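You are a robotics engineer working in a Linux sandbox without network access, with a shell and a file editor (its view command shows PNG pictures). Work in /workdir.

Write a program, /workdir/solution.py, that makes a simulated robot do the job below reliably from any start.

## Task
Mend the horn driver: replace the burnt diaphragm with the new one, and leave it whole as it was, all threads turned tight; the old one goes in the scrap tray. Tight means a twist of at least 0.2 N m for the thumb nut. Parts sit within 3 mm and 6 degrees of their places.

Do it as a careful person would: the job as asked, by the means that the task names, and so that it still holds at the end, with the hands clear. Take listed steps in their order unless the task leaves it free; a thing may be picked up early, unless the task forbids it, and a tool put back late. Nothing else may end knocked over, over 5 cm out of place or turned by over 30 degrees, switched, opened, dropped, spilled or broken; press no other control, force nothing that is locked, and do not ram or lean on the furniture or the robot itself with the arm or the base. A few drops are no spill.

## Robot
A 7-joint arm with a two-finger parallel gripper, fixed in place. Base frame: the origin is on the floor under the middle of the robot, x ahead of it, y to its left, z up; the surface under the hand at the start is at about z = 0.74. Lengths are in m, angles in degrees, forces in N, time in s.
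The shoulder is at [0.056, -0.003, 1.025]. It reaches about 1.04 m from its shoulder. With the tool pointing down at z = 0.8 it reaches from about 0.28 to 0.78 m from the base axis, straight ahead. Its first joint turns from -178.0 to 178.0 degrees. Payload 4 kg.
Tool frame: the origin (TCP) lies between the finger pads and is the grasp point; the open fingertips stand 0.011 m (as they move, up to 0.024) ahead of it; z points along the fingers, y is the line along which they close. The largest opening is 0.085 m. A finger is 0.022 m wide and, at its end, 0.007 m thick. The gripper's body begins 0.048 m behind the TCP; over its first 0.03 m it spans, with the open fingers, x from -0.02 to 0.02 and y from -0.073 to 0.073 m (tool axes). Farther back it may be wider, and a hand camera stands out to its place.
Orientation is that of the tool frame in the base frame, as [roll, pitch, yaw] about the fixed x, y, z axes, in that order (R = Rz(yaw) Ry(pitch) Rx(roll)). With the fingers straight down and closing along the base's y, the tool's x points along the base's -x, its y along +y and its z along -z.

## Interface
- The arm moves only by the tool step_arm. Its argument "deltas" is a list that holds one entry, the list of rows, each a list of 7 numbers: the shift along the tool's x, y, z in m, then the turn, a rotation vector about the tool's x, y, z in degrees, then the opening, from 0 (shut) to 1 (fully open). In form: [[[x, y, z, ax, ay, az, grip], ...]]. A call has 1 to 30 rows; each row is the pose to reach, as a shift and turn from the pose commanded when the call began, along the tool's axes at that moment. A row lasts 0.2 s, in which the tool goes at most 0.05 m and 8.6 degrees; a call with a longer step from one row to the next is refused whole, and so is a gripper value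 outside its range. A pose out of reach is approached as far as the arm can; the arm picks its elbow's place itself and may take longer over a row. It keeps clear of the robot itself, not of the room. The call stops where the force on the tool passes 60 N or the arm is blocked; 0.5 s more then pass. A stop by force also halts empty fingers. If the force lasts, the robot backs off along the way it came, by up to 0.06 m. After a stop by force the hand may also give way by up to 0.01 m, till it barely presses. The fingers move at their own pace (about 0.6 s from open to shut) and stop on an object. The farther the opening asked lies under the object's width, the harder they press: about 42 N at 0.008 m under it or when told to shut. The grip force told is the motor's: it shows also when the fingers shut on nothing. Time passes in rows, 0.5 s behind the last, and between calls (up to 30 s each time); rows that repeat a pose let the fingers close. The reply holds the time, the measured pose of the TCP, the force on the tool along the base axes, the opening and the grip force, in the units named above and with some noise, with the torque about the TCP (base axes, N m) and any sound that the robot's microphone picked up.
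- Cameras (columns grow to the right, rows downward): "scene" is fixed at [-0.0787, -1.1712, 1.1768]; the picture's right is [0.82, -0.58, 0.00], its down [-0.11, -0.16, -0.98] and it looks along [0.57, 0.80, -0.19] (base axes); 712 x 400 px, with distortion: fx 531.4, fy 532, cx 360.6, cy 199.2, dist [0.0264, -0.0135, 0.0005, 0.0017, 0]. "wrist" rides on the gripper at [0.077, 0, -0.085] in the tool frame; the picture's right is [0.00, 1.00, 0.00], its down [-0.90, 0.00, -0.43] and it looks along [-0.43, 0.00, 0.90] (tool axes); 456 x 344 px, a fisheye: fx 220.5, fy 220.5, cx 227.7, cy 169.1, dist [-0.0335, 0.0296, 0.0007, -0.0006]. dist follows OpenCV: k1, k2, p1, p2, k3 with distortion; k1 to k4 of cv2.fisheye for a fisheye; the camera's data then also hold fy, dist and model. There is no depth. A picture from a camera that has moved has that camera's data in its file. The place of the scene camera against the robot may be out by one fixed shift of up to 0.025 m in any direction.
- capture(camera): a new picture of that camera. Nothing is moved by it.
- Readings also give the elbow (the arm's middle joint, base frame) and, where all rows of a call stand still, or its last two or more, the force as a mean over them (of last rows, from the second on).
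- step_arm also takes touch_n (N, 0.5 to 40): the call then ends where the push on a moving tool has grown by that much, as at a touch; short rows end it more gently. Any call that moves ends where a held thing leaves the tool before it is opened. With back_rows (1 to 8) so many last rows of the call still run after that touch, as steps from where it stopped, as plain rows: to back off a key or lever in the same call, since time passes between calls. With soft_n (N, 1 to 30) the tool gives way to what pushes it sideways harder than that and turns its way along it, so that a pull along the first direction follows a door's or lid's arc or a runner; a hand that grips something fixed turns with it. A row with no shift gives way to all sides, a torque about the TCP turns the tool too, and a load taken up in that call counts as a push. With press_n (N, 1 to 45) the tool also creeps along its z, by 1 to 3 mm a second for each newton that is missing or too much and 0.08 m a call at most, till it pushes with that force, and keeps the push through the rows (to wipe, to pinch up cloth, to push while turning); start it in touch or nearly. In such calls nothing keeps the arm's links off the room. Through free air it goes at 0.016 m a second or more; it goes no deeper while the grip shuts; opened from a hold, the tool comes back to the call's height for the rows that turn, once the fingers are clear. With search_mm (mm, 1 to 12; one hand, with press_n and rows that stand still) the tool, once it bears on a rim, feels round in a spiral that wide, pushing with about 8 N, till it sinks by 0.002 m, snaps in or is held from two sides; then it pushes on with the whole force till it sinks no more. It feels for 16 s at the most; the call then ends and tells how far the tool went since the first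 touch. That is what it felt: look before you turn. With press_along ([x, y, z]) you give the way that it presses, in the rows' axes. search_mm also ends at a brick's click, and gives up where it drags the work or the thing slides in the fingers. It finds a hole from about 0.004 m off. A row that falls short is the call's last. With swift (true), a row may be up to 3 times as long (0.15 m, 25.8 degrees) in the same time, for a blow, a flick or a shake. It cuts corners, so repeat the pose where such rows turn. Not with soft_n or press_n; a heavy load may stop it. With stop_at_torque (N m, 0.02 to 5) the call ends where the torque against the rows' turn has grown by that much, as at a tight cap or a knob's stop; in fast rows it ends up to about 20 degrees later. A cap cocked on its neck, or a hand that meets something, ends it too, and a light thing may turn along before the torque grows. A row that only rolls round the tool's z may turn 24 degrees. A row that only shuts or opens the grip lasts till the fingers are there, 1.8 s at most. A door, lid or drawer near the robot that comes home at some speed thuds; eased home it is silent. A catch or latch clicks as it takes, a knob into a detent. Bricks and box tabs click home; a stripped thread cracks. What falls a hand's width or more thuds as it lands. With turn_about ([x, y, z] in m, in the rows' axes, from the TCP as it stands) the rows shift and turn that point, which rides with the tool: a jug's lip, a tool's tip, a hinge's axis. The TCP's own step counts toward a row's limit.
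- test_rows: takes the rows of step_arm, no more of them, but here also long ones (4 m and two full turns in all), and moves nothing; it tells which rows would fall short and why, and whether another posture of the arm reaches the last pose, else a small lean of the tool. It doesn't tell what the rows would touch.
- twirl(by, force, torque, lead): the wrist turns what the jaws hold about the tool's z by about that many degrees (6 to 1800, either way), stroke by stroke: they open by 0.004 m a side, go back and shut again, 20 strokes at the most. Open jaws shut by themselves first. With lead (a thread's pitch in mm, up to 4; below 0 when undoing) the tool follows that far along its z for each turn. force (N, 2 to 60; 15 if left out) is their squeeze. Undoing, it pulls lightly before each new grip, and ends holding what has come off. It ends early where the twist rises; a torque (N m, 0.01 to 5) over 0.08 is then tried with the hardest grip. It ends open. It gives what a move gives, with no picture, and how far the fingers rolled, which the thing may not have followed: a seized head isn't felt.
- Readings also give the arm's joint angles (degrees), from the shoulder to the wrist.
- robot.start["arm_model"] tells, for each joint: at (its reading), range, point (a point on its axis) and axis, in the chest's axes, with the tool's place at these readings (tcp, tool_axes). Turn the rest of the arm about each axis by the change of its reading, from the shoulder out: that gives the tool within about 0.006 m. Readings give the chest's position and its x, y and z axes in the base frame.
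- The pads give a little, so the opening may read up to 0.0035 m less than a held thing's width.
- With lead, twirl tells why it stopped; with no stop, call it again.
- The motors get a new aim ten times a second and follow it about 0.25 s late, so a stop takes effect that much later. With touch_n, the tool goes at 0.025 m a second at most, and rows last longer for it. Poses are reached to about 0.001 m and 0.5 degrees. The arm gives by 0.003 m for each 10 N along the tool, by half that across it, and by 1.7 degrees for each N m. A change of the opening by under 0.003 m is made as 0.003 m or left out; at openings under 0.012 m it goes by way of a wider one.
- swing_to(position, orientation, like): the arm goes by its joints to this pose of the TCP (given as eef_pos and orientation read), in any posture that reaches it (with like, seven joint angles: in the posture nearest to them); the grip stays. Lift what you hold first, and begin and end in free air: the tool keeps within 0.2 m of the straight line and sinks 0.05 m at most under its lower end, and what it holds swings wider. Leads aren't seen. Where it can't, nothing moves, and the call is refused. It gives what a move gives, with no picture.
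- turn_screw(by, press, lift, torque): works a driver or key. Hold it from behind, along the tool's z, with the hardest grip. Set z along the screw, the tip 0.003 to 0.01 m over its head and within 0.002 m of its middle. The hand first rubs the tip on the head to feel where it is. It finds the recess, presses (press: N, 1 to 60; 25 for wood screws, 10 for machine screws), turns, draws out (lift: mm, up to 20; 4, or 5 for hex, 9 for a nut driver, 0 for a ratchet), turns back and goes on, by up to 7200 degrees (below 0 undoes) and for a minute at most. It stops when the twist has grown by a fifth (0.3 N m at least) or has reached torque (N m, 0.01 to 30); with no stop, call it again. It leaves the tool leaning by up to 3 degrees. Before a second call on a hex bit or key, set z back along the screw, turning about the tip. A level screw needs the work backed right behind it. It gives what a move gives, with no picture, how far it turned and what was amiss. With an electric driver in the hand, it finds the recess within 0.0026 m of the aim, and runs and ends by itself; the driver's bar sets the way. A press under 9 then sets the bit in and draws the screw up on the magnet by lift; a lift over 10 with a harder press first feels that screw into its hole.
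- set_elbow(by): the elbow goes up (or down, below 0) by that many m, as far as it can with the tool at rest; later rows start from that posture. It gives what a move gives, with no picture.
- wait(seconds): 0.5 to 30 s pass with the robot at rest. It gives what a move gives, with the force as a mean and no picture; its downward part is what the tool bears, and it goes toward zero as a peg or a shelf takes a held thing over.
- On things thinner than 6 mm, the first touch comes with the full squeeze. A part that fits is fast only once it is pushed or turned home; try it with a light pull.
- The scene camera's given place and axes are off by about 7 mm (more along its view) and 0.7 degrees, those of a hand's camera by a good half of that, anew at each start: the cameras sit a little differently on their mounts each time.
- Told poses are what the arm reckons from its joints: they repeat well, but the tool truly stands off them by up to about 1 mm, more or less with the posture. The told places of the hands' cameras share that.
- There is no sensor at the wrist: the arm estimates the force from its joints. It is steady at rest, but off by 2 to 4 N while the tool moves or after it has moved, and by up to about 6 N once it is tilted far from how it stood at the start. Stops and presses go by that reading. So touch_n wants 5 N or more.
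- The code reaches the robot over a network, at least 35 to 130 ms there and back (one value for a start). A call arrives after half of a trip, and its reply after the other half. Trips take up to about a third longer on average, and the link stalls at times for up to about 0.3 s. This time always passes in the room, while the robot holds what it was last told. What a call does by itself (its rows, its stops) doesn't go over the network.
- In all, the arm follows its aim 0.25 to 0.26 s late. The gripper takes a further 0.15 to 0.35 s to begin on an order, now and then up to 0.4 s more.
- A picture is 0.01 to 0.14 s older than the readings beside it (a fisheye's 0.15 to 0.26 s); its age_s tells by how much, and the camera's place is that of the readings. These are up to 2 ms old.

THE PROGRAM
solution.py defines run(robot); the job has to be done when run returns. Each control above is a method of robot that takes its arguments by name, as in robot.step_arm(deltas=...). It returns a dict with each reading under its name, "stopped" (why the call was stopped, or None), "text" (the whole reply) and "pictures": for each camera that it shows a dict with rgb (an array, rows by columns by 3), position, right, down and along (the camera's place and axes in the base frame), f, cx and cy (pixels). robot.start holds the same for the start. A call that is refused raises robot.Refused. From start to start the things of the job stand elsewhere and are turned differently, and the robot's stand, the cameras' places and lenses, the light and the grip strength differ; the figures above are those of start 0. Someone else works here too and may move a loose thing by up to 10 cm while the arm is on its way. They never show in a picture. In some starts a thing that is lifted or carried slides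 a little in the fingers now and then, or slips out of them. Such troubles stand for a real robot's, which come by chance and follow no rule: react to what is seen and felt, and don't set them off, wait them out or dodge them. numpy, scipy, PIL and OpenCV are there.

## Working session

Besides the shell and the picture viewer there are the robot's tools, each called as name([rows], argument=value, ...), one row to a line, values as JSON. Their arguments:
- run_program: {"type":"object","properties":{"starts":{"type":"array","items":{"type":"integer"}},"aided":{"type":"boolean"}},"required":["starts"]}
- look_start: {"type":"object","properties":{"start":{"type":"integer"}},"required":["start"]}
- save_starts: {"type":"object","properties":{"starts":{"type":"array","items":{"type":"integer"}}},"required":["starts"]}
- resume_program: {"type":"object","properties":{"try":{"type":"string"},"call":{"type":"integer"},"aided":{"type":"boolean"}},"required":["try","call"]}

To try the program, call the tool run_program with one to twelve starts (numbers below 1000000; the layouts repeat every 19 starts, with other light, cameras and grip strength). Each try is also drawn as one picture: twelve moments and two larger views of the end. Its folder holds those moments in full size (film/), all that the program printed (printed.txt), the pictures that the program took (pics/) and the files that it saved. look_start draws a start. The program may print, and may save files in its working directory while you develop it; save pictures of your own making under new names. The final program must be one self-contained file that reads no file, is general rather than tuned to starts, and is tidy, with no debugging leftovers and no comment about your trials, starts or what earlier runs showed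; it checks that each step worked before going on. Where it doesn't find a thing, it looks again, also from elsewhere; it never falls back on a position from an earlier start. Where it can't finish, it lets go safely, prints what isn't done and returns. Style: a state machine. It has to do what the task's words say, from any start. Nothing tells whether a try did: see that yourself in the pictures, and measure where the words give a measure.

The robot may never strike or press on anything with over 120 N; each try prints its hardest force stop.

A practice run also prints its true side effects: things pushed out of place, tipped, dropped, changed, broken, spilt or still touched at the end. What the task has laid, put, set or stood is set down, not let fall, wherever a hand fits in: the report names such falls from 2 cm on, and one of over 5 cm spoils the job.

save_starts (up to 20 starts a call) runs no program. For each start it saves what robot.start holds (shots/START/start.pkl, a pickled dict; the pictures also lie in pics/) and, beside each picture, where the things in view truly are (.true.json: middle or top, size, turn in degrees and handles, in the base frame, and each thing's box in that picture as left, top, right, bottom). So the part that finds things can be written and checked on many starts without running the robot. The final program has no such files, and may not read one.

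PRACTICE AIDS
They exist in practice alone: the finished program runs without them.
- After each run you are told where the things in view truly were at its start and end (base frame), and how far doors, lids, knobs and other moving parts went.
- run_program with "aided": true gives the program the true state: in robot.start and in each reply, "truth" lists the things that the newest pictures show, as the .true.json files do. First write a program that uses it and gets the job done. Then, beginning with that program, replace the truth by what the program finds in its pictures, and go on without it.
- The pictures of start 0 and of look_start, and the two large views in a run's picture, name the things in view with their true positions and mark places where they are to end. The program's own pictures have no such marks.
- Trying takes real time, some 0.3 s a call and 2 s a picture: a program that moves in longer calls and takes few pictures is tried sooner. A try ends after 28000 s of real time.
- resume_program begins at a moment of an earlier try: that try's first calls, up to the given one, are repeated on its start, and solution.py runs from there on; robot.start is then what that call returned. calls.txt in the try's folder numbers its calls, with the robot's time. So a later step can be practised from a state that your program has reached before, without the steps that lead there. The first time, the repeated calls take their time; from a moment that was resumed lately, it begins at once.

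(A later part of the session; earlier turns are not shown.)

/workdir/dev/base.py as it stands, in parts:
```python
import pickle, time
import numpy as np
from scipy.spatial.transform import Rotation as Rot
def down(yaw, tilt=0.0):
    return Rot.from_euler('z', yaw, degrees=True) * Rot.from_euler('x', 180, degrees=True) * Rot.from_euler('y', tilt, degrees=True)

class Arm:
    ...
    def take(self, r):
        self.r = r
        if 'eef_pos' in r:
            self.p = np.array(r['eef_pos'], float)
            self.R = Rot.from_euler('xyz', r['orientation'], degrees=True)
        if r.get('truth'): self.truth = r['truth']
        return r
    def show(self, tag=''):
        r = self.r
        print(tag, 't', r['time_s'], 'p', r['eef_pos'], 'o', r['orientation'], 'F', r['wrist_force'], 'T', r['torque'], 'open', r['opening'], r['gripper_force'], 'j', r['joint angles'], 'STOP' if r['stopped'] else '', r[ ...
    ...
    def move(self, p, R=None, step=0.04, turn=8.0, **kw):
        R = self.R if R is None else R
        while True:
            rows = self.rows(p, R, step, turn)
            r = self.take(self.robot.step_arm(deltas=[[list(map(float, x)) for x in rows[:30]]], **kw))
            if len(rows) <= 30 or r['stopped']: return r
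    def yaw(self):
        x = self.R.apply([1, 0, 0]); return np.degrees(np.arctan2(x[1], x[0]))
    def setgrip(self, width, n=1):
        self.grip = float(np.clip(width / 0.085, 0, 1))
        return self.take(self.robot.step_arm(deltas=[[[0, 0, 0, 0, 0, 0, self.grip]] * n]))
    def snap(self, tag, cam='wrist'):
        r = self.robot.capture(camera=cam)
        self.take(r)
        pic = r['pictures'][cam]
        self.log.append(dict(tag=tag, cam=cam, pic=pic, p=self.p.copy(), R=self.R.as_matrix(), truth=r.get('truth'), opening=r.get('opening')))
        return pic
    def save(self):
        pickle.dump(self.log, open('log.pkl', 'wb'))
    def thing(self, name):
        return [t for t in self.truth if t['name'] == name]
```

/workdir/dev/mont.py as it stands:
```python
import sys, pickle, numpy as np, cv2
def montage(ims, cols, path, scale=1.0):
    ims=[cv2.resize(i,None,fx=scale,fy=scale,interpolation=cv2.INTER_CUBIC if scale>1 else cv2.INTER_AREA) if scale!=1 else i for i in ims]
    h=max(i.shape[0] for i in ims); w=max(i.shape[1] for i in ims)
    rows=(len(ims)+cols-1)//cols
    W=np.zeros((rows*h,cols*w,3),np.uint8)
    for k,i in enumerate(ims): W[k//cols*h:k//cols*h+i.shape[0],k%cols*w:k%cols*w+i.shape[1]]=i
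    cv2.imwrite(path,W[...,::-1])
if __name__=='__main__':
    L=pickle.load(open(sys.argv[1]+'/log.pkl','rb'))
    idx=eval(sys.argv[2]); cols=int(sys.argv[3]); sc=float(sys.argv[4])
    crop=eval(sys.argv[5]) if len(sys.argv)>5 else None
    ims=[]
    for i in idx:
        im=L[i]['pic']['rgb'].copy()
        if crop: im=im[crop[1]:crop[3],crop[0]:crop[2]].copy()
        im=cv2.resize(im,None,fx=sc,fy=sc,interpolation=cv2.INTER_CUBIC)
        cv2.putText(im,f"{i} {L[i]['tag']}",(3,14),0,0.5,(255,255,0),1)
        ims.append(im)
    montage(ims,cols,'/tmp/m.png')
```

View /tmp/m.png

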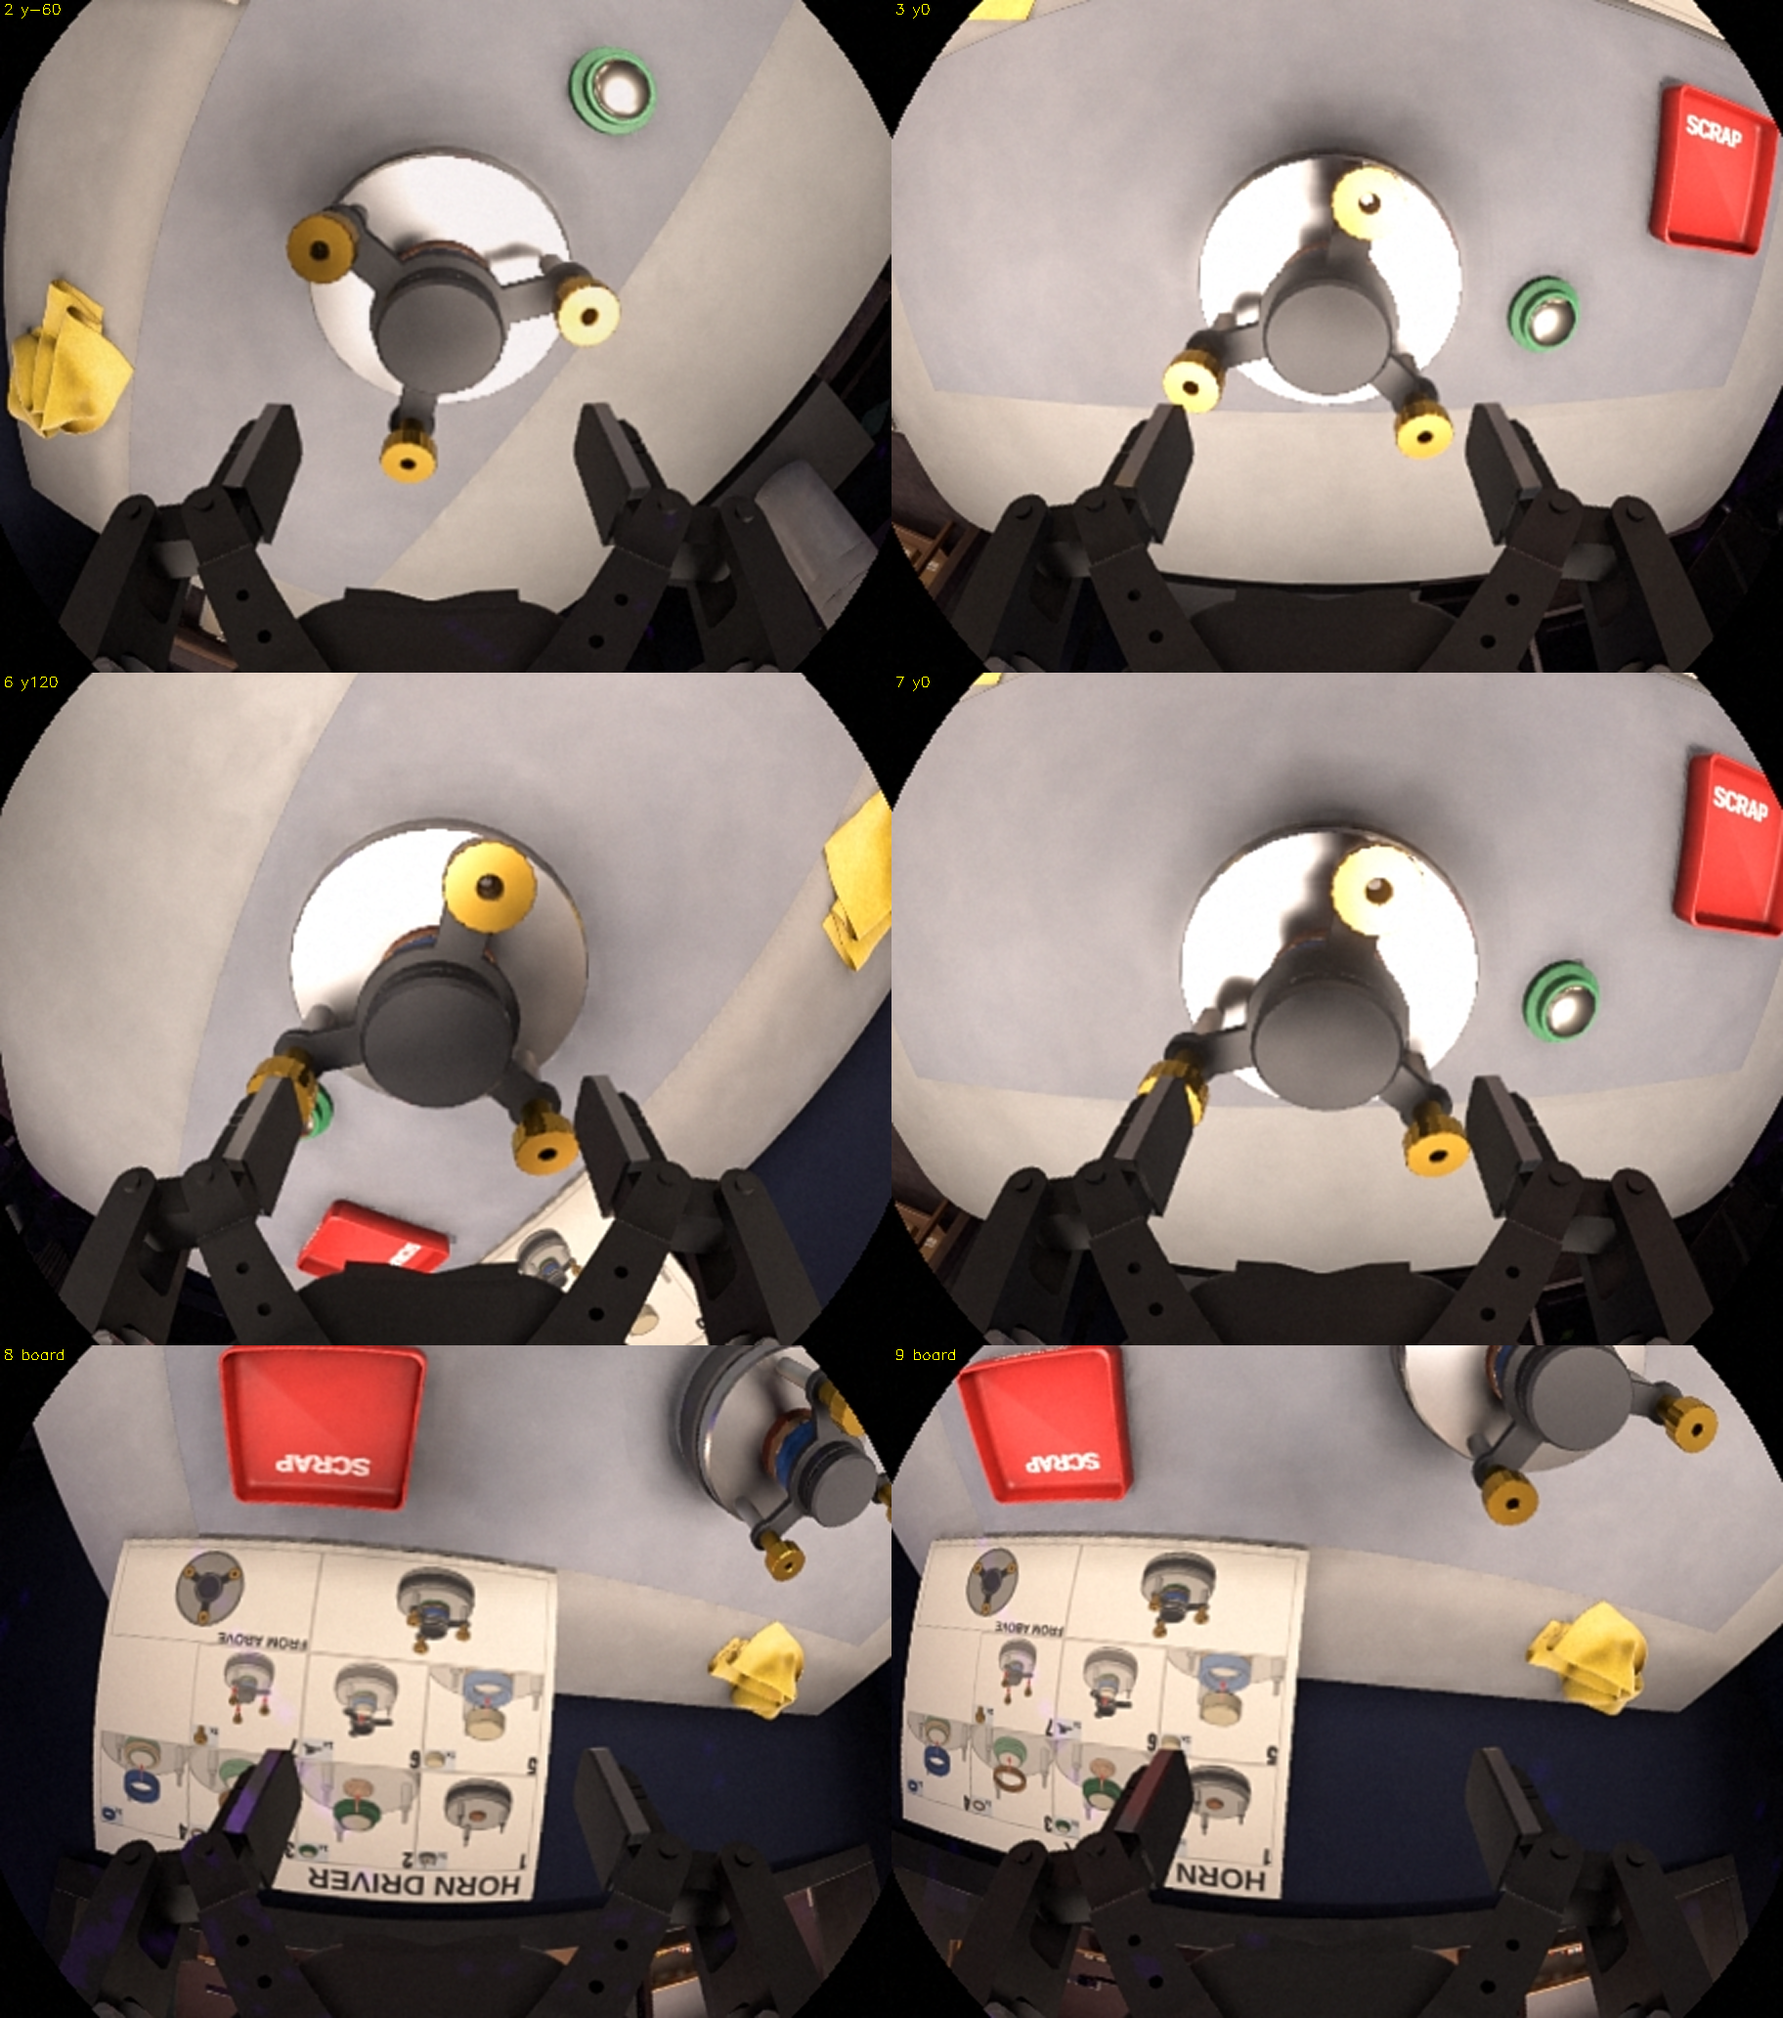

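```bash
cd /workdir; python3 - <<'EOF'
import re
s=open('dev/base.py').read()
s=s.replace("import pickle, time\n","import pickle, time, builtins\n_f = open('out.txt', 'w')\ndef print(*a):\n    builtins.print(*a, file=_f, flush=True)\n")
s+='''    def brief(self, names=None):
        for t in self.truth:
            if names is None or t['name'] in names:
                print('   ', t['name'], t.get('centre', t.get('top')), t['size'], 'yaw', t['yaw'], 'tilt', t.get('tilt'), t.get('foot_top_z'))
    def words(self):
        skip = ('time_s', 'eef_pos', 'orientation', 'wrist_force', 'torque', 'opening', 'gripper_force', 'joint angles', 'elbow', 'chest')
        print('   >>', ' | '.join(l for l in self.r['text'].split('\\n') if not l.startswith(skip)))
'''
open('dev/base.py','w').write(s)
EOF
cat > dev/e2.py <<'EOF'
def run(robot):
    a = Arm(robot)
    c = np.array(a.thing('driver magnet')[0]['centre'])
    n = np.array(a.thing('thumb nut')[0]['centre'])
    a.grip = 0.045/0.085
    a.move([n[0], n[1], 1.0], down(-100))
    a.move([n[0], n[1], 0.92], down(0)); a.show('above')
    a.snap('above')
    a.move([n[0], n[1], 0.879], down(0), step=0.02); a.show('at')
    a.snap('at')
    for k in range(10):
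        r = a.take(robot.twirl(by=-360, lead=-1.5, force=20)); a.show('twirl'); a.words()
        a.snap('tw'); a.brief(['thumb nut', 'driver magnet'])
        if a.r.get('opening', 1) < 0.027 or r['opening'] < 0.027: break
    a.save()
EOF
cat dev/base.py dev/e2.py > solution.py
```

```text
(no output)
```

run_program(starts=[1], aided=true)

```text
start 1: the program ran to its end; ended at 242 s after 19 calls; force stops 0; side effects: hd nut0 is still touched; picture: runs/003_start1/film.png
truly, at the start (base frame, m): driver magnet middle [0.575, -0.025, 0.803], turned -105.0 degrees; new diaphragm middle [0.54, -0.18, 0.76], turned -90.0 degrees; cork gasket middle [0.575, -0.025, 0.817], turned -105.0 degrees; clamp ring middle [0.575, -0.025, 0.829], turned -105.0 degrees; back cover middle [0.589, -0.029, 0.851], turned -105.0 degrees; thumb nut middle [0.633, -0.04, 0.859], turned -105.0 degrees; thumb nut middle [0.559, 0.033, 0.859], turned -105.0 degrees; thumb nut middle [0.532, -0.067, 0.859], turned -105.0 degrees; burnt diaphragm middle [0.575, -0.025, 0.816], turned -105.0 degrees; scrap tray top [0.665, -0.33, 0.752], turned -90.0 degrees
truly, at the end (base frame, m): driver magnet middle [0.575, -0.025, 0.803], turned -105.0 degrees; new diaphragm middle [0.54, -0.18, 0.76], turned -90.0 degrees; cork gasket middle [0.575, -0.025, 0.817], turned -105.0 degrees; clamp ring middle [0.575, -0.025, 0.829], turned -105.0 degrees; back cover middle [0.589, -0.029, 0.851], turned -105.0 degrees; thumb nut middle [0.633, -0.041, 0.87], turned 70.0 degrees; thumb nut middle [0.559, 0.033, 0.859], turned -105.0 degrees; thumb nut middle [0.532, -0.067, 0.859], turned -105.0 degrees; burnt diaphragm middle [0.575, -0.025, 0.816], turned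 -105.0 degrees; scrap tray top [0.665, -0.33, 0.752], turned -90.0 degrees; grey bench mat middle [0.615, -0.01, 0.744], turned -90.0 degrees; scrap tray middle [0.665, -0.33, 0.76], turned -90.0 degrees; driver leaflet middle [0.88, -0.33, 0.873], turned -90.0 degrees; yellow duster middle [0.882, 0.269, 0.758], its own corners [[0.931, 0.38, 0.744], [0.894, 0.288, 0.741], [0.824, 0.152, 0.741], [0.779, 0.198, 0.742]], 20% lying open
```

```bash
cd /workdir; d=$(ls -d runs/* | tail -1); echo $d; cat $d/out.txt | cut -c1-420
```

```text
runs/003_start1
above t 6.1 p [0.6327, -0.0394, 0.9193] o [-179.9, -0.1, -0.1] F [-0.5, 0.9, 0.9] T [0.11, -0.25, 0.05] open 0.0451 0.0 j [-11.4, 42.6, -14.4, 68.6, 10.2, 69.9, -2.9]  
at t 7.3 p [0.6334, -0.0402, 0.879] o [-179.9, 0.0, -0.3] F [-1.0, 0.0, 0.4] T [0.38, -0.09, 0.12] open 0.0451 0.0 j [-11.3, 45.0, -13.7, 71.7, 10.6, 64.4, -3.4]  
twirl t 35.5 p [0.633, -0.04, 0.8807] o [179.8, 0.0, 179.6] F [1.0, -0.5, 0.1] T [0.23, -0.02, -0.11] open 0.0376 0.1 j [-27.0, 53.6, -50.0, 70.8, 39.9, 72.9, 157.5]  
   >> mean force: [1.03, -0.47, 0.04] | fingers rolled: -360.0 | strokes: 3
    driver magnet [0.575, -0.025, 0.803] [0.152, 0.152, 0.111] yaw -105.0 tilt 0 [0.748, 0.859]
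    thumb nut [0.633, -0.04, 0.86] [0.026, 0.025, 0.028] yaw -106.0 tilt 0 [0.846, 0.874]
    thumb nut [0.559, 0.033, 0.859] [0.026, 0.025, 0.028] yaw -105.0 tilt 0 [0.845, 0.873]
    thumb nut [0.532, -0.067, 0.859] [0.026, 0.025, 0.028] yaw -105.0 tilt 0 [0.845, 0.873]
twirl t 73.4 p [0.6324, -0.0399, 0.8824] o [-179.8, -0.3, 179.5] F [-0.3, 0.4, 0.4] T [0.07, -0.12, -0.04] open 0.0376 0.1 j [-25.2, 52.1, -45.8, 70.6, 36.7, 72.0, 159.3]  
   >> mean force: [-0.41, 0.35, 0.27] | fingers rolled: -360.0 | strokes: 3
    driver magnet [0.575, -0.025, 0.803] [0.152, 0.152, 0.111] yaw -105.0 tilt 0 [0.748, 0.859]
    thumb nut [0.633, -0.04, 0.861] [0.026, 0.025, 0.028] yaw -108.0 tilt 0 [0.847, 0.875]
    thumb nut [0.559, 0.033, 0.859] [0.026, 0.025, 0.028] yaw -105.0 tilt 0 [0.845, 0.873]
    thumb nut [0.532, -0.067, 0.859] [0.026, 0.025, 0.028] yaw -105.0 tilt 0 [0.845, 0.873]
twirl t 110.8 p [0.6324, -0.0399, 0.8837] o [180.0, 0.0, 179.6] F [-0.3, 1.5, 1.4] T [0.08, -0.04, 0.1] open 0.0376 0.1 j [-24.7, 51.1, -43.7, 71.0, 34.7, 70.9, 160.6]  
   >> mean force: [-0.43, 1.47, 1.35] | fingers rolled: -360.0 | strokes: 3
    driver magnet [0.575, -0.025, 0.803] [0.152, 0.152, 0.111] yaw -105.0 tilt 0 [0.748, 0.859]
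    thumb nut [0.633, -0.04, 0.862] [0.026, 0.025, 0.028] yaw -108.0 tilt 0 [0.848, 0.876]
    thumb nut [0.559, 0.033, 0.859] [0.026, 0.025, 0.028] yaw -105.0 tilt 0 [0.845, 0.873]
    thumb nut [0.532, -0.067, 0.859] [0.026, 0.025, 0.028] yaw -105.0 tilt 0 [0.845, 0.873]
twirl t 148.3 p [0.6324, -0.0398, 0.8851] o [180.0, -0.1, 179.5] F [0.2, 0.6, 2.2] T [-0.09, 0.09, 0.14] open 0.0376 0.0 j [-24.2, 50.8, -42.6, 70.6, 33.7, 71.0, 161.2]  
   >> mean force: [0.15, 0.56, 2.09] | fingers rolled: -360.0 | strokes: 3
    driver magnet [0.575, -0.025, 0.803] [0.152, 0.152, 0.111] yaw -105.0 tilt 0 [0.748, 0.859]
    thumb nut [0.633, -0.04, 0.863] [0.026, 0.025, 0.028] yaw -108.0 tilt 0 [0.849, 0.877]
    thumb nut [0.559, 0.033, 0.859] [0.026, 0.025, 0.028] yaw -105.0 tilt 0 [0.845, 0.873]
    thumb nut [0.532, -0.067, 0.859] [0.026, 0.025, 0.028] yaw -105.0 tilt 0 [0.845, 0.873]
twirl t 185.3 p [0.6325, -0.0397, 0.887] o [-179.9, 0.2, 179.6] F [0.2, -0.1, 1.7] T [0.1, -0.05, -0.07] open 0.0376 0.0 j [-24.0, 50.3, -42.0, 70.9, 33.1, 70.6, 161.6]  
   >> mean force: [0.31, -0.15, 1.51] | fingers rolled: -360.0 | strokes: 3
    driver magnet [0.575, -0.025, 0.803] [0.152, 0.152, 0.111] yaw -105.0 tilt 0 [0.748, 0.859]
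    thumb nut [0.633, -0.04, 0.864] [0.026, 0.025, 0.028] yaw -109.0 tilt 0 [0.85, 0.878]
    thumb nut [0.559, 0.033, 0.859] [0.026, 0.025, 0.028] yaw -105.0 tilt 0 [0.845, 0.873]
    thumb nut [0.532, -0.067, 0.859] [0.026, 0.025, 0.028] yaw -105.0 tilt 0 [0.845, 0.873]
twirl t 222.9 p [0.6328, -0.0397, 0.8882] o [-179.8, 0.0, 179.5] F [0.2, 2.2, -0.6] T [-0.15, -0.05, -0.06] open 0.0376 0.1 j [-23.6, 50.1, -41.5, 70.5, 32.8, 70.9, 161.7]  
   >> mean force: [0.01, 2.1, -0.83] | fingers rolled: -360.0 | strokes: 3
    driver magnet [0.575, -0.025, 0.803] [0.152, 0.152, 0.111] yaw -105.0 tilt 0 [0.748, 0.859]
    thumb nut [0.633, -0.04, 0.865] [0.026, 0.025, 0.028] yaw -109.0 tilt 0 [0.851, 0.879]
    thumb nut [0.559, 0.033, 0.859] [0.026, 0.025, 0.028] yaw -105.0 tilt 0 [0.845, 0.873]
    thumb nut [0.532, -0.067, 0.859] [0.026, 0.025, 0.028] yaw -105.0 tilt 0 [0.845, 0.873]
twirl t 242.1 p [0.6328, -0.0405, 0.8941] o [-179.8, 0.2, 179.4] F [-0.9, 1.7, 1.5] T [-0.08, -0.18, 0.01] open 0.0248 39.6 j [-23.7, 49.7, -41.5, 70.2, 32.5, 71.4, 161.9] STOP it has come off its thread and is still held
   >> fingers rolled: -180.0 | strokes: 2 | stopped: it has come off its thread and is still held
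    driver magnet [0.575, -0.025, 0.803] [0.152, 0.152, 0.111] yaw -105.0 tilt 0 [0.748, 0.859]
    thumb nut [0.633, -0.041, 0.87] [0.026, 0.025, 0.028] yaw 70.0 tilt 0 [0.856, 0.885]
    thumb nut [0.559, 0.033, 0.859] [0.026, 0.025, 0.028] yaw -105.0 tilt 0 [0.845, 0.873]
    thumb nut [0.532, -0.067, 0.859] [0.026, 0.025, 0.028] yaw -105.0 tilt 0 [0.845, 0.873]
```

```bash
cd /workdir; cat > dev/e3.py <<'EOF'
def tip(w):
    return 0.011 + 0.94 * (np.sqrt(57.15**2 - (w * 500 - 4.9)**2) - 43.0) / 1000
def run(robot):
    a = Arm(robot)
    c = np.array(a.thing('driver magnet')[0]['centre'])
    nuts = [np.array(t['centre']) for t in a.thing('thumb nut')]
    a.grip = 0.045/0.085
    a.move([c[0], c[1], 1.0], down(-100))
    for i, n in enumerate(nuts):
        a.grip = 0.045/0.085
        a.move([n[0], n[1], 0.92], down(0)); a.show('above')
        a.move([n[0], n[1], 0.879], down(0), step=0.02); a.show('at')
        for k in range(3):
            r = a.take(robot.twirl(by=-1800, lead=-1.0, force=20)); a.show('twirl'); a.words()
            if r['stopped']: break
        a.grip = 0.016/0.085
        a.snap('off'); a.brief(['thumb nut'])
        a.move(a.p + [0, 0, 0.035], step=0.01); a.show('lift')
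        a.snap('lift'); a.brief(['thumb nut'])
        y = a.yaw(); print('yaw', y)
        if abs(y) > 100: a.move(a.p, down(90)); a.show('turned')
        q = [0.52 + 0.07 * i, 0.13]
        a.move([*q, a.p[2]], down(0))
        a.snap('carry')
        a.move([*q, 0.79], down(0)); a.show('low')
        a.snap('low')
        a.move([*q, 0.775], step=0.001, touch_n=5); a.show('touch'); a.words()
        a.snap('touch')
        a.setgrip(0.045); a.show('open')
        a.snap('open')
        a.move([*q, 0.82], step=0.02)
        a.snap('parked'); a.brief(['thumb nut'])
        a.move([*q, 0.92])
    a.grip = 0.075/0.085
    a.move([c[0], c[1], 0.92], down(-15)); a.snap('cover')
    a.save()
EOF
cat dev/base.py dev/e3.py > solution.py
```

```text
(no output)
```

run_program(starts=[1], aided=true)

```text
start 1: the program ran to its end; ended at 672 s after 63 calls; force stops 0; side effects: none; picture: runs/004_start1/film.png
truly, at the start (base frame, m): driver magnet middle [0.575, -0.025, 0.803], turned -105.0 degrees; new diaphragm middle [0.54, -0.18, 0.76], turned -90.0 degrees; cork gasket middle [0.575, -0.025, 0.817], turned -105.0 degrees; clamp ring middle [0.575, -0.025, 0.829], turned -105.0 degrees; back cover middle [0.589, -0.029, 0.851], turned -105.0 degrees; thumb nut middle [0.633, -0.04, 0.859], turned -105.0 degrees; thumb nut middle [0.559, 0.033, 0.859], turned -105.0 degrees; thumb nut middle [0.532, -0.067, 0.859], turned -105.0 degrees; burnt diaphragm middle [0.575, -0.025, 0.816], turned -105.0 degrees; scrap tray top [0.665, -0.33, 0.752], turned -90.0 degrees
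truly, at the end (base frame, m): driver magnet middle [0.575, -0.025, 0.803], turned -105.0 degrees; new diaphragm middle [0.54, -0.18, 0.76], turned -90.0 degrees; cork gasket middle [0.575, -0.025, 0.817], turned -105.0 degrees; clamp ring middle [0.575, -0.025, 0.829], turned -105.0 degrees; back cover middle [0.589, -0.029, 0.851], turned -105.0 degrees; thumb nut middle [0.518, 0.13, 0.762], turned -108.0 degrees; thumb nut middle [0.59, 0.13, 0.762], turned 72.0 degrees; thumb nut middle [0.66, 0.13, 0.762], turned 72.0 degrees; burnt diaphragm middle [0.575, -0.025, 0.816], turned -105.0 degrees; scrap tray top [0.665, -0.33, 0.752], turned -90.0 degrees; grey bench mat middle [0.615, -0.01, 0.744], turned -90.0 degrees; scrap tray middle [0.665, -0.33, 0.76], turned -90.0 degrees; driver leaflet middle [0.88, -0.33, 0.873], turned -90.0 degrees
```

```bash
cd /workdir; d=$(ls -d runs/* | tail -1); echo $d; cat $d/out.txt | cut -c1-260 | sed 's/ j \[[^]]*\]//'; tail -3 $d/calls.txt
```

```text
runs/004_start1
above t 6.1 p [0.6331, -0.0402, 0.9198] o [-179.9, -0.2, 0.0] F [-0.5, 0.8, 0.9] T [0.06, -0.23, 0.04] open 0.0451 0.0  
at t 7.2 p [0.6326, -0.0397, 0.8784] o [-179.9, -0.1, -0.1] F [-1.3, -0.4, -0.1] T [0.46, -0.17, 0.13] open 0.0451 0.0  
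twirl t 83.9 p [0.6324, -0.0402, 0.8822] o [179.8, -0.4, -170.4] F [0.9, 0.0, 1.4] T [-0.1, 0.2, -0.05] open 0.0376 0.1  
   >> mean force: [0.88, 0.04, 1.44] | fingers rolled: -910.0 | strokes: 6
twirl t 153.2 p [0.6328, -0.0399, 0.8846] o [-179.5, -0.4, 179.2] F [-1.3, 0.8, 0.3] T [0.04, -0.08, 0.09] open 0.0376 0.1  
   >> mean force: [-1.34, 0.79, 0.34] | fingers rolled: -710.0 | strokes: 5
twirl t 223.6 p [0.6318, -0.0397, 0.8872] o [-179.7, 0.2, 179.5] F [-0.1, 2.0, 2.0] T [-0.03, -0.09, 0.09] open 0.0376 0.1  
   >> mean force: [-0.16, 1.93, 1.94] | fingers rolled: -720.0 | strokes: 5
    thumb nut [0.633, -0.04, 0.865] [0.026, 0.025, 0.028] yaw 71.0 tilt 0 [0.851, 0.879]
    thumb nut [0.559, 0.033, 0.859] [0.026, 0.025, 0.028] yaw -105.0 tilt 0 [0.845, 0.873]
    thumb nut [0.532, -0.067, 0.859] [0.026, 0.025, 0.028] yaw -105.0 tilt 0 [0.845, 0.873]
lift t 225.2 p [0.6321, -0.0392, 0.9231] o [-179.7, 0.2, 179.5] F [-0.8, 1.1, -0.4] T [-0.28, -0.1, 0.03] open 0.0248 32.9  
    thumb nut [0.633, -0.04, 0.89] [0.026, 0.025, 0.028] yaw 71.0 tilt 1 [0.876, 0.904]
    thumb nut [0.559, 0.033, 0.859] [0.026, 0.025, 0.028] yaw -105.0 tilt 0 [0.845, 0.873]
    thumb nut [0.532, -0.067, 0.859] [0.026, 0.025, 0.028] yaw -105.0 tilt 0 [0.845, 0.873]
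yaw 179.5
turned t 228.2 p [0.6322, -0.0392, 0.9223] o [-179.8, 0.1, 90.3] F [0.6, 0.5, 1.0] T [0.13, 0.13, -0.11] open 0.0248 33.6  
low t 232.8 p [0.519, 0.1299, 0.794] o [-179.9, 0.1, -0.2] F [-3.3, -0.7, 10.1] T [-0.03, -0.11, -0.08] open 0.0248 33.5  
touch t 234.3 p [0.519, 0.1298, 0.7941] o [-179.8, 0.1, -0.1] F [-1.6, 0.6, 2.4] T [-0.04, -0.15, -0.08] open 0.0248 33.0 STOP stopped in row 4: the force on the tool changed by as much as was asked; the commanded p
   >> joints allow a turn about the tool's z of: [210.0, -240.0] | stopped in row 4: the force on the tool changed by as much as was asked; the commanded pose now lies on the row's line, as far along as the tool got
open t 235.7 p [0.519, 0.1298, 0.794] o [-179.8, 0.2, -0.1] F [-1.3, 0.5, 1.5] T [0.0, -0.17, -0.1] open 0.0449 0.1  
    thumb nut [0.518, 0.13, 0.762] [0.026, 0.025, 0.028] yaw -108.0 tilt 0 [0.748, 0.776]
    thumb nut [0.559, 0.033, 0.859] [0.026, 0.025, 0.028] yaw -105.0 tilt 0 [0.845, 0.873]
    thumb nut [0.532, -0.067, 0.859] [0.026, 0.025, 0.028] yaw -105.0 tilt 0 [0.845, 0.873]
above t 240.1 p [0.559, 0.0325, 0.9202] o [179.5, 0.0, 0.1] F [-0.4, 0.8, 0.4] T [0.08, -0.06, 0.02] open 0.0449 0.1  
at t 242.0 p [0.5593, 0.0338, 0.8801] o [-179.9, 0.0, 0.2] F [-0.2, 1.2, 2.3] T [-0.09, 0.02, -0.11] open 0.0449 0.1  
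twirl t 318.8 p [0.5588, 0.0335, 0.884] o [-179.7, -0.4, -150.6] F [-0.8, 2.0, 1.8] T [-0.27, -0.14, -0.04] open 0.0376 0.0  
   >> mean force: [-0.88, 2.1, 1.75] | fingers rolled: -930.0 | strokes: 6
twirl t 388.0 p [0.5595, 0.0338, 0.8862] o [-179.6, 0.5, -150.9] F [-1.2, 2.3, 2.0] T [-0.27, -0.34, -0.1] open 0.0376 0.0  
   >> mean force: [-1.26, 2.25, 1.94] | fingers rolled: -720.0 | strokes: 5
twirl t 438.5 p [0.5583, 0.033, 0.8932] o [179.7, 0.3, -151.0] F [-0.3, 1.1, -0.1] T [0.05, 0.0, -0.19] open 0.0248 39.2 STOP it has come off its thread and is still held
   >> fingers rolled: -540.0 | strokes: 4 | stopped: it has come off its thread and is still held
    thumb nut [0.518, 0.13, 0.762] [0.026, 0.025, 0.028] yaw -108.0 tilt 0 [0.748, 0.776]
    thumb nut [0.559, 0.033, 0.87] [0.026, 0.025, 0.028] yaw -79.0 tilt 0 [0.856, 0.884]
    thumb nut [0.532, -0.067, 0.859] [0.026, 0.025, 0.028] yaw -105.0 tilt 0 [0.845, 0.873]
lift t 440.0 p [0.5587, 0.0325, 0.9281] o [179.7, 0.3, -151.0] F [-1.2, 1.6, -0.5] T [-0.01, -0.05, 0.02] open 0.0248 39.5  
    thumb nut [0.518, 0.13, 0.762] [0.026, 0.025, 0.028] yaw -108.0 tilt 0 [0.748, 0.776]
    thumb nut [0.559, 0.033, 0.905] [0.026, 0.025, 0.028] yaw -79.0 tilt 0 [0.891, 0.919]
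    thumb nut [0.532, -0.067, 0.859] [0.026, 0.025, 0.028] yaw -105.0 tilt 0 [0.845, 0.873]
yaw -151.0
turned t 443.6 p [0.5584, 0.0328, 0.9283] o [-179.9, 0.1, 90.1] F [-0.7, 0.5, 1.6] T [-0.03, -0.05, 0.0] open 0.0248 39.6  
low t 448.1 p [0.59, 0.1302, 0.7908] o [-179.8, -0.1, 0.2] F [0.0, 1.1, 0.3] T [-0.02, -0.18, -0.01] open 0.0248 39.6  
touch t 450.6 p [0.5895, 0.1302, 0.7853] o [-179.9, 0.1, 0.1] F [0.4, 0.4, 1.1] T [0.0, -0.01, 0.26] open 0.0248 40.1 STOP stopped in row 10: the force on the tool changed by as much as was asked; the commanded pose 
   >> joints allow a turn about the tool's z of: [200.0, -230.0] | stopped in row 10: the force on the tool changed by as much as was asked; the commanded pose now lies on the row's line, as far along as the tool got
open t 451.9 p [0.5895, 0.1301, 0.7853] o [-179.9, 0.1, -0.4] F [0.5, 0.2, 0.7] T [0.06, -0.01, 0.19] open 0.0449 0.0  
    thumb nut [0.518, 0.13, 0.762] [0.026, 0.025, 0.028] yaw -108.0 tilt 0 [0.748, 0.776]
    thumb nut [0.59, 0.13, 0.762] [0.026, 0.025, 0.028] yaw 72.0 tilt 0 [0.748, 0.776]
    thumb nut [0.532, -0.067, 0.859] [0.026, 0.025, 0.028] yaw -105.0 tilt 0 [0.845, 0.873]
above t 456.9 p [0.5321, -0.0666, 0.9201] o [-179.8, 0.1, 0.4] F [-1.9, 1.0, 1.4] T [-0.07, -0.13, 0.04] open 0.0449 0.0  
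at t 458.9 p [0.5323, -0.0673, 0.8798] o [-179.8, 0.3, -0.1] F [-0.8, 0.7, 1.8] T [-0.12, -0.09, -0.01] open 0.0449 0.0  
twirl t 534.9 p [0.5332, -0.067, 0.8832] o [-179.6, 0.6, -160.5] F [-0.5, 1.8, 0.3] T [0.0, -0.15, 0.04] open 0.0376 0.0  
   >> mean force: [-0.48, 1.94, 0.29] | fingers rolled: -920.0 | strokes: 6
twirl t 603.8 p [0.5318, -0.0677, 0.8855] o [179.5, 0.5, -161.4] F [0.2, 0.5, 0.2] T [0.29, -0.16, 0.27] open 0.0376 0.1  
   >> mean force: [0.22, 0.42, 0.33] | fingers rolled: -720.0 | strokes: 5
twirl t 654.2 p [0.5321, -0.0668, 0.8932] o [179.3, 0.0, -161.5] F [-1.1, 0.8, -1.2] T [0.04, -0.32, 0.0] open 0.0248 39.3 STOP it has come off its thread and is still held
   >> fingers rolled: -540.0 | strokes: 4 | stopped: it has come off its thread and is still held
    thumb nut [0.518, 0.13, 0.762] [0.026, 0.025, 0.028] yaw -108.0 tilt 0 [0.748, 0.776]
    thumb nut [0.59, 0.13, 0.762] [0.026, 0.025, 0.028] yaw 72.0 tilt 0 [0.748, 0.776]
    thumb nut [0.532, -0.067, 0.87] [0.026, 0.025, 0.028] yaw -90.0 tilt 0 [0.856, 0.884]
lift t 655.6 p [0.532, -0.0671, 0.9283] o [179.3, 0.0, -161.5] F [-0.4, 2.2, 1.0] T [-0.06, -0.02, -0.15] open 0.0248 39.9  
    thumb nut [0.518, 0.13, 0.762] [0.026, 0.025, 0.028] yaw -108.0 tilt 0 [0.748, 0.776]
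    thumb nut [0.59, 0.13, 0.762] [0.026, 0.025, 0.028] yaw 72.0 tilt 0 [0.748, 0.776]
    thumb nut [0.532, -0.067, 0.905] [0.026, 0.025, 0.028] yaw -90.0 tilt 0 [0.891, 0.919]
yaw -161.5
turned t 659.1 p [0.5322, -0.0673, 0.928] o [-180.0, 0.0, 90.2] F [-1.1, 1.3, 0.9] T [-0.05, -0.17, 0.16] open 0.0248 40.0  
low t 663.7 p [0.6604, 0.1296, 0.7895] o [180.0, -0.2, -0.3] F [-0.5, 0.7, -0.9] T [0.17, -0.2, 0.07] open 0.0248 39.4  
touch t 666.3 p [0.6602, 0.1299, 0.7853] o [180.0, -0.2, -0.3] F [-0.4, 1.8, 0.4] T [0.08, -0.09, 0.2] open 0.0248 39.7 STOP stopped in row 9: the force on the tool changed by as much as was asked; the commanded po
   >> joints allow a turn about the tool's z of: [190.0, -220.0] | stopped in row 9: the force on the tool changed by as much as was asked; the commanded pose now lies on the row's line, as far along as the tool got
open t 667.5 p [0.6602, 0.1299, 0.7853] o [180.0, -0.2, -0.3] F [-0.5, 1.8, 0.3] T [0.09, -0.07, 0.21] open 0.0449 0.0  
    thumb nut [0.518, 0.13, 0.762] [0.026, 0.025, 0.028] yaw -108.0 tilt 0 [0.748, 0.776]
    thumb nut [0.59, 0.13, 0.762] [0.026, 0.025, 0.028] yaw 72.0 tilt 0 [0.748, 0.776]
    thumb nut [0.66, 0.13, 0.762] [0.026, 0.025, 0.028] yaw 72.0 tilt 0 [0.748, 0.776]
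61 669.8 s step_arm
62 672.2 s step_arm
63 672.2 s capture
```

```bash
cd /workdir; ls -l --time-style=full-iso dev runs/*/ | cut -c24- | grep -v '^$'; python3 dev/mont.py runs/004_start1 "[9,10,12,13,14,22]" 3 1.3
```

```text
t 3030 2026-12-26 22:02:34.616192036 +0000 base.py
t  865 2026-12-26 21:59:55.441732690 +0000 e1.py
t  631 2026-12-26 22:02:34.625725541 +0000 e2.py
t 1502 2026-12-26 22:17:46.041684611 +0000 e3.py
t 1029 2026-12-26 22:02:05.333726857 +0000 mont.py
t     524 1970-01-01 00:00:00.000000000 +0000 calls.txt
t    4096 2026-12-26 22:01:40.533727970 +0000 film
t 1204319 1970-01-01 00:00:00.000000000 +0000 film.png
t 4731242 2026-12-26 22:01:32.565728328 +0000 log.pkl
t    4096 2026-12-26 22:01:32.541766199 +0000 pics
t    5198 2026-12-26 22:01:30.453728423 +0000 printed.txt
t    3283 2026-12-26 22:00:44.769577498 +0000 solution.py
t     327 1970-01-01 00:00:00.000000000 +0000 calls.txt
t    4096 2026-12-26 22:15:43.565690111 +0000 film
t 1203031 1970-01-01 00:00:00.000000000 +0000 film.png
t 4260917 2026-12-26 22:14:43.133692825 +0000 log.pkl
t    4720 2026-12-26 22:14:43.125692825 +0000 out.txt
t    4096 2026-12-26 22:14:43.111607786 +0000 pics
t       0 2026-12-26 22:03:23.278964758 +0000 printed.txt
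t    3661 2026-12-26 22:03:22.736039314 +0000 solution.py
t     1195 1970-01-01 00:00:00.000000000 +0000 calls.txt
t     4096 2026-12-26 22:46:34.221607000 +0000 film
t  1322198 1970-01-01 00:00:00.000000000 +0000 film.png
t 10410152 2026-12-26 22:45:51.897608901 +0000 log.pkl
t     9454 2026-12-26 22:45:45.761609176 +0000 out.txt
t     4096 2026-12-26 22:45:51.873671266 +0000 pics
t        0 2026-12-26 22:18:41.001721131 +0000 printed.txt
t     4532 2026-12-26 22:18:40.448442176 +0000 solution.pyTraceback (most recent call last):
  File "/workdir/dev/mont.py", line 15, in <module>
    im=L[i]['pic']['rgb'].copy()
       ~^^^
IndexError: list index out of range
```

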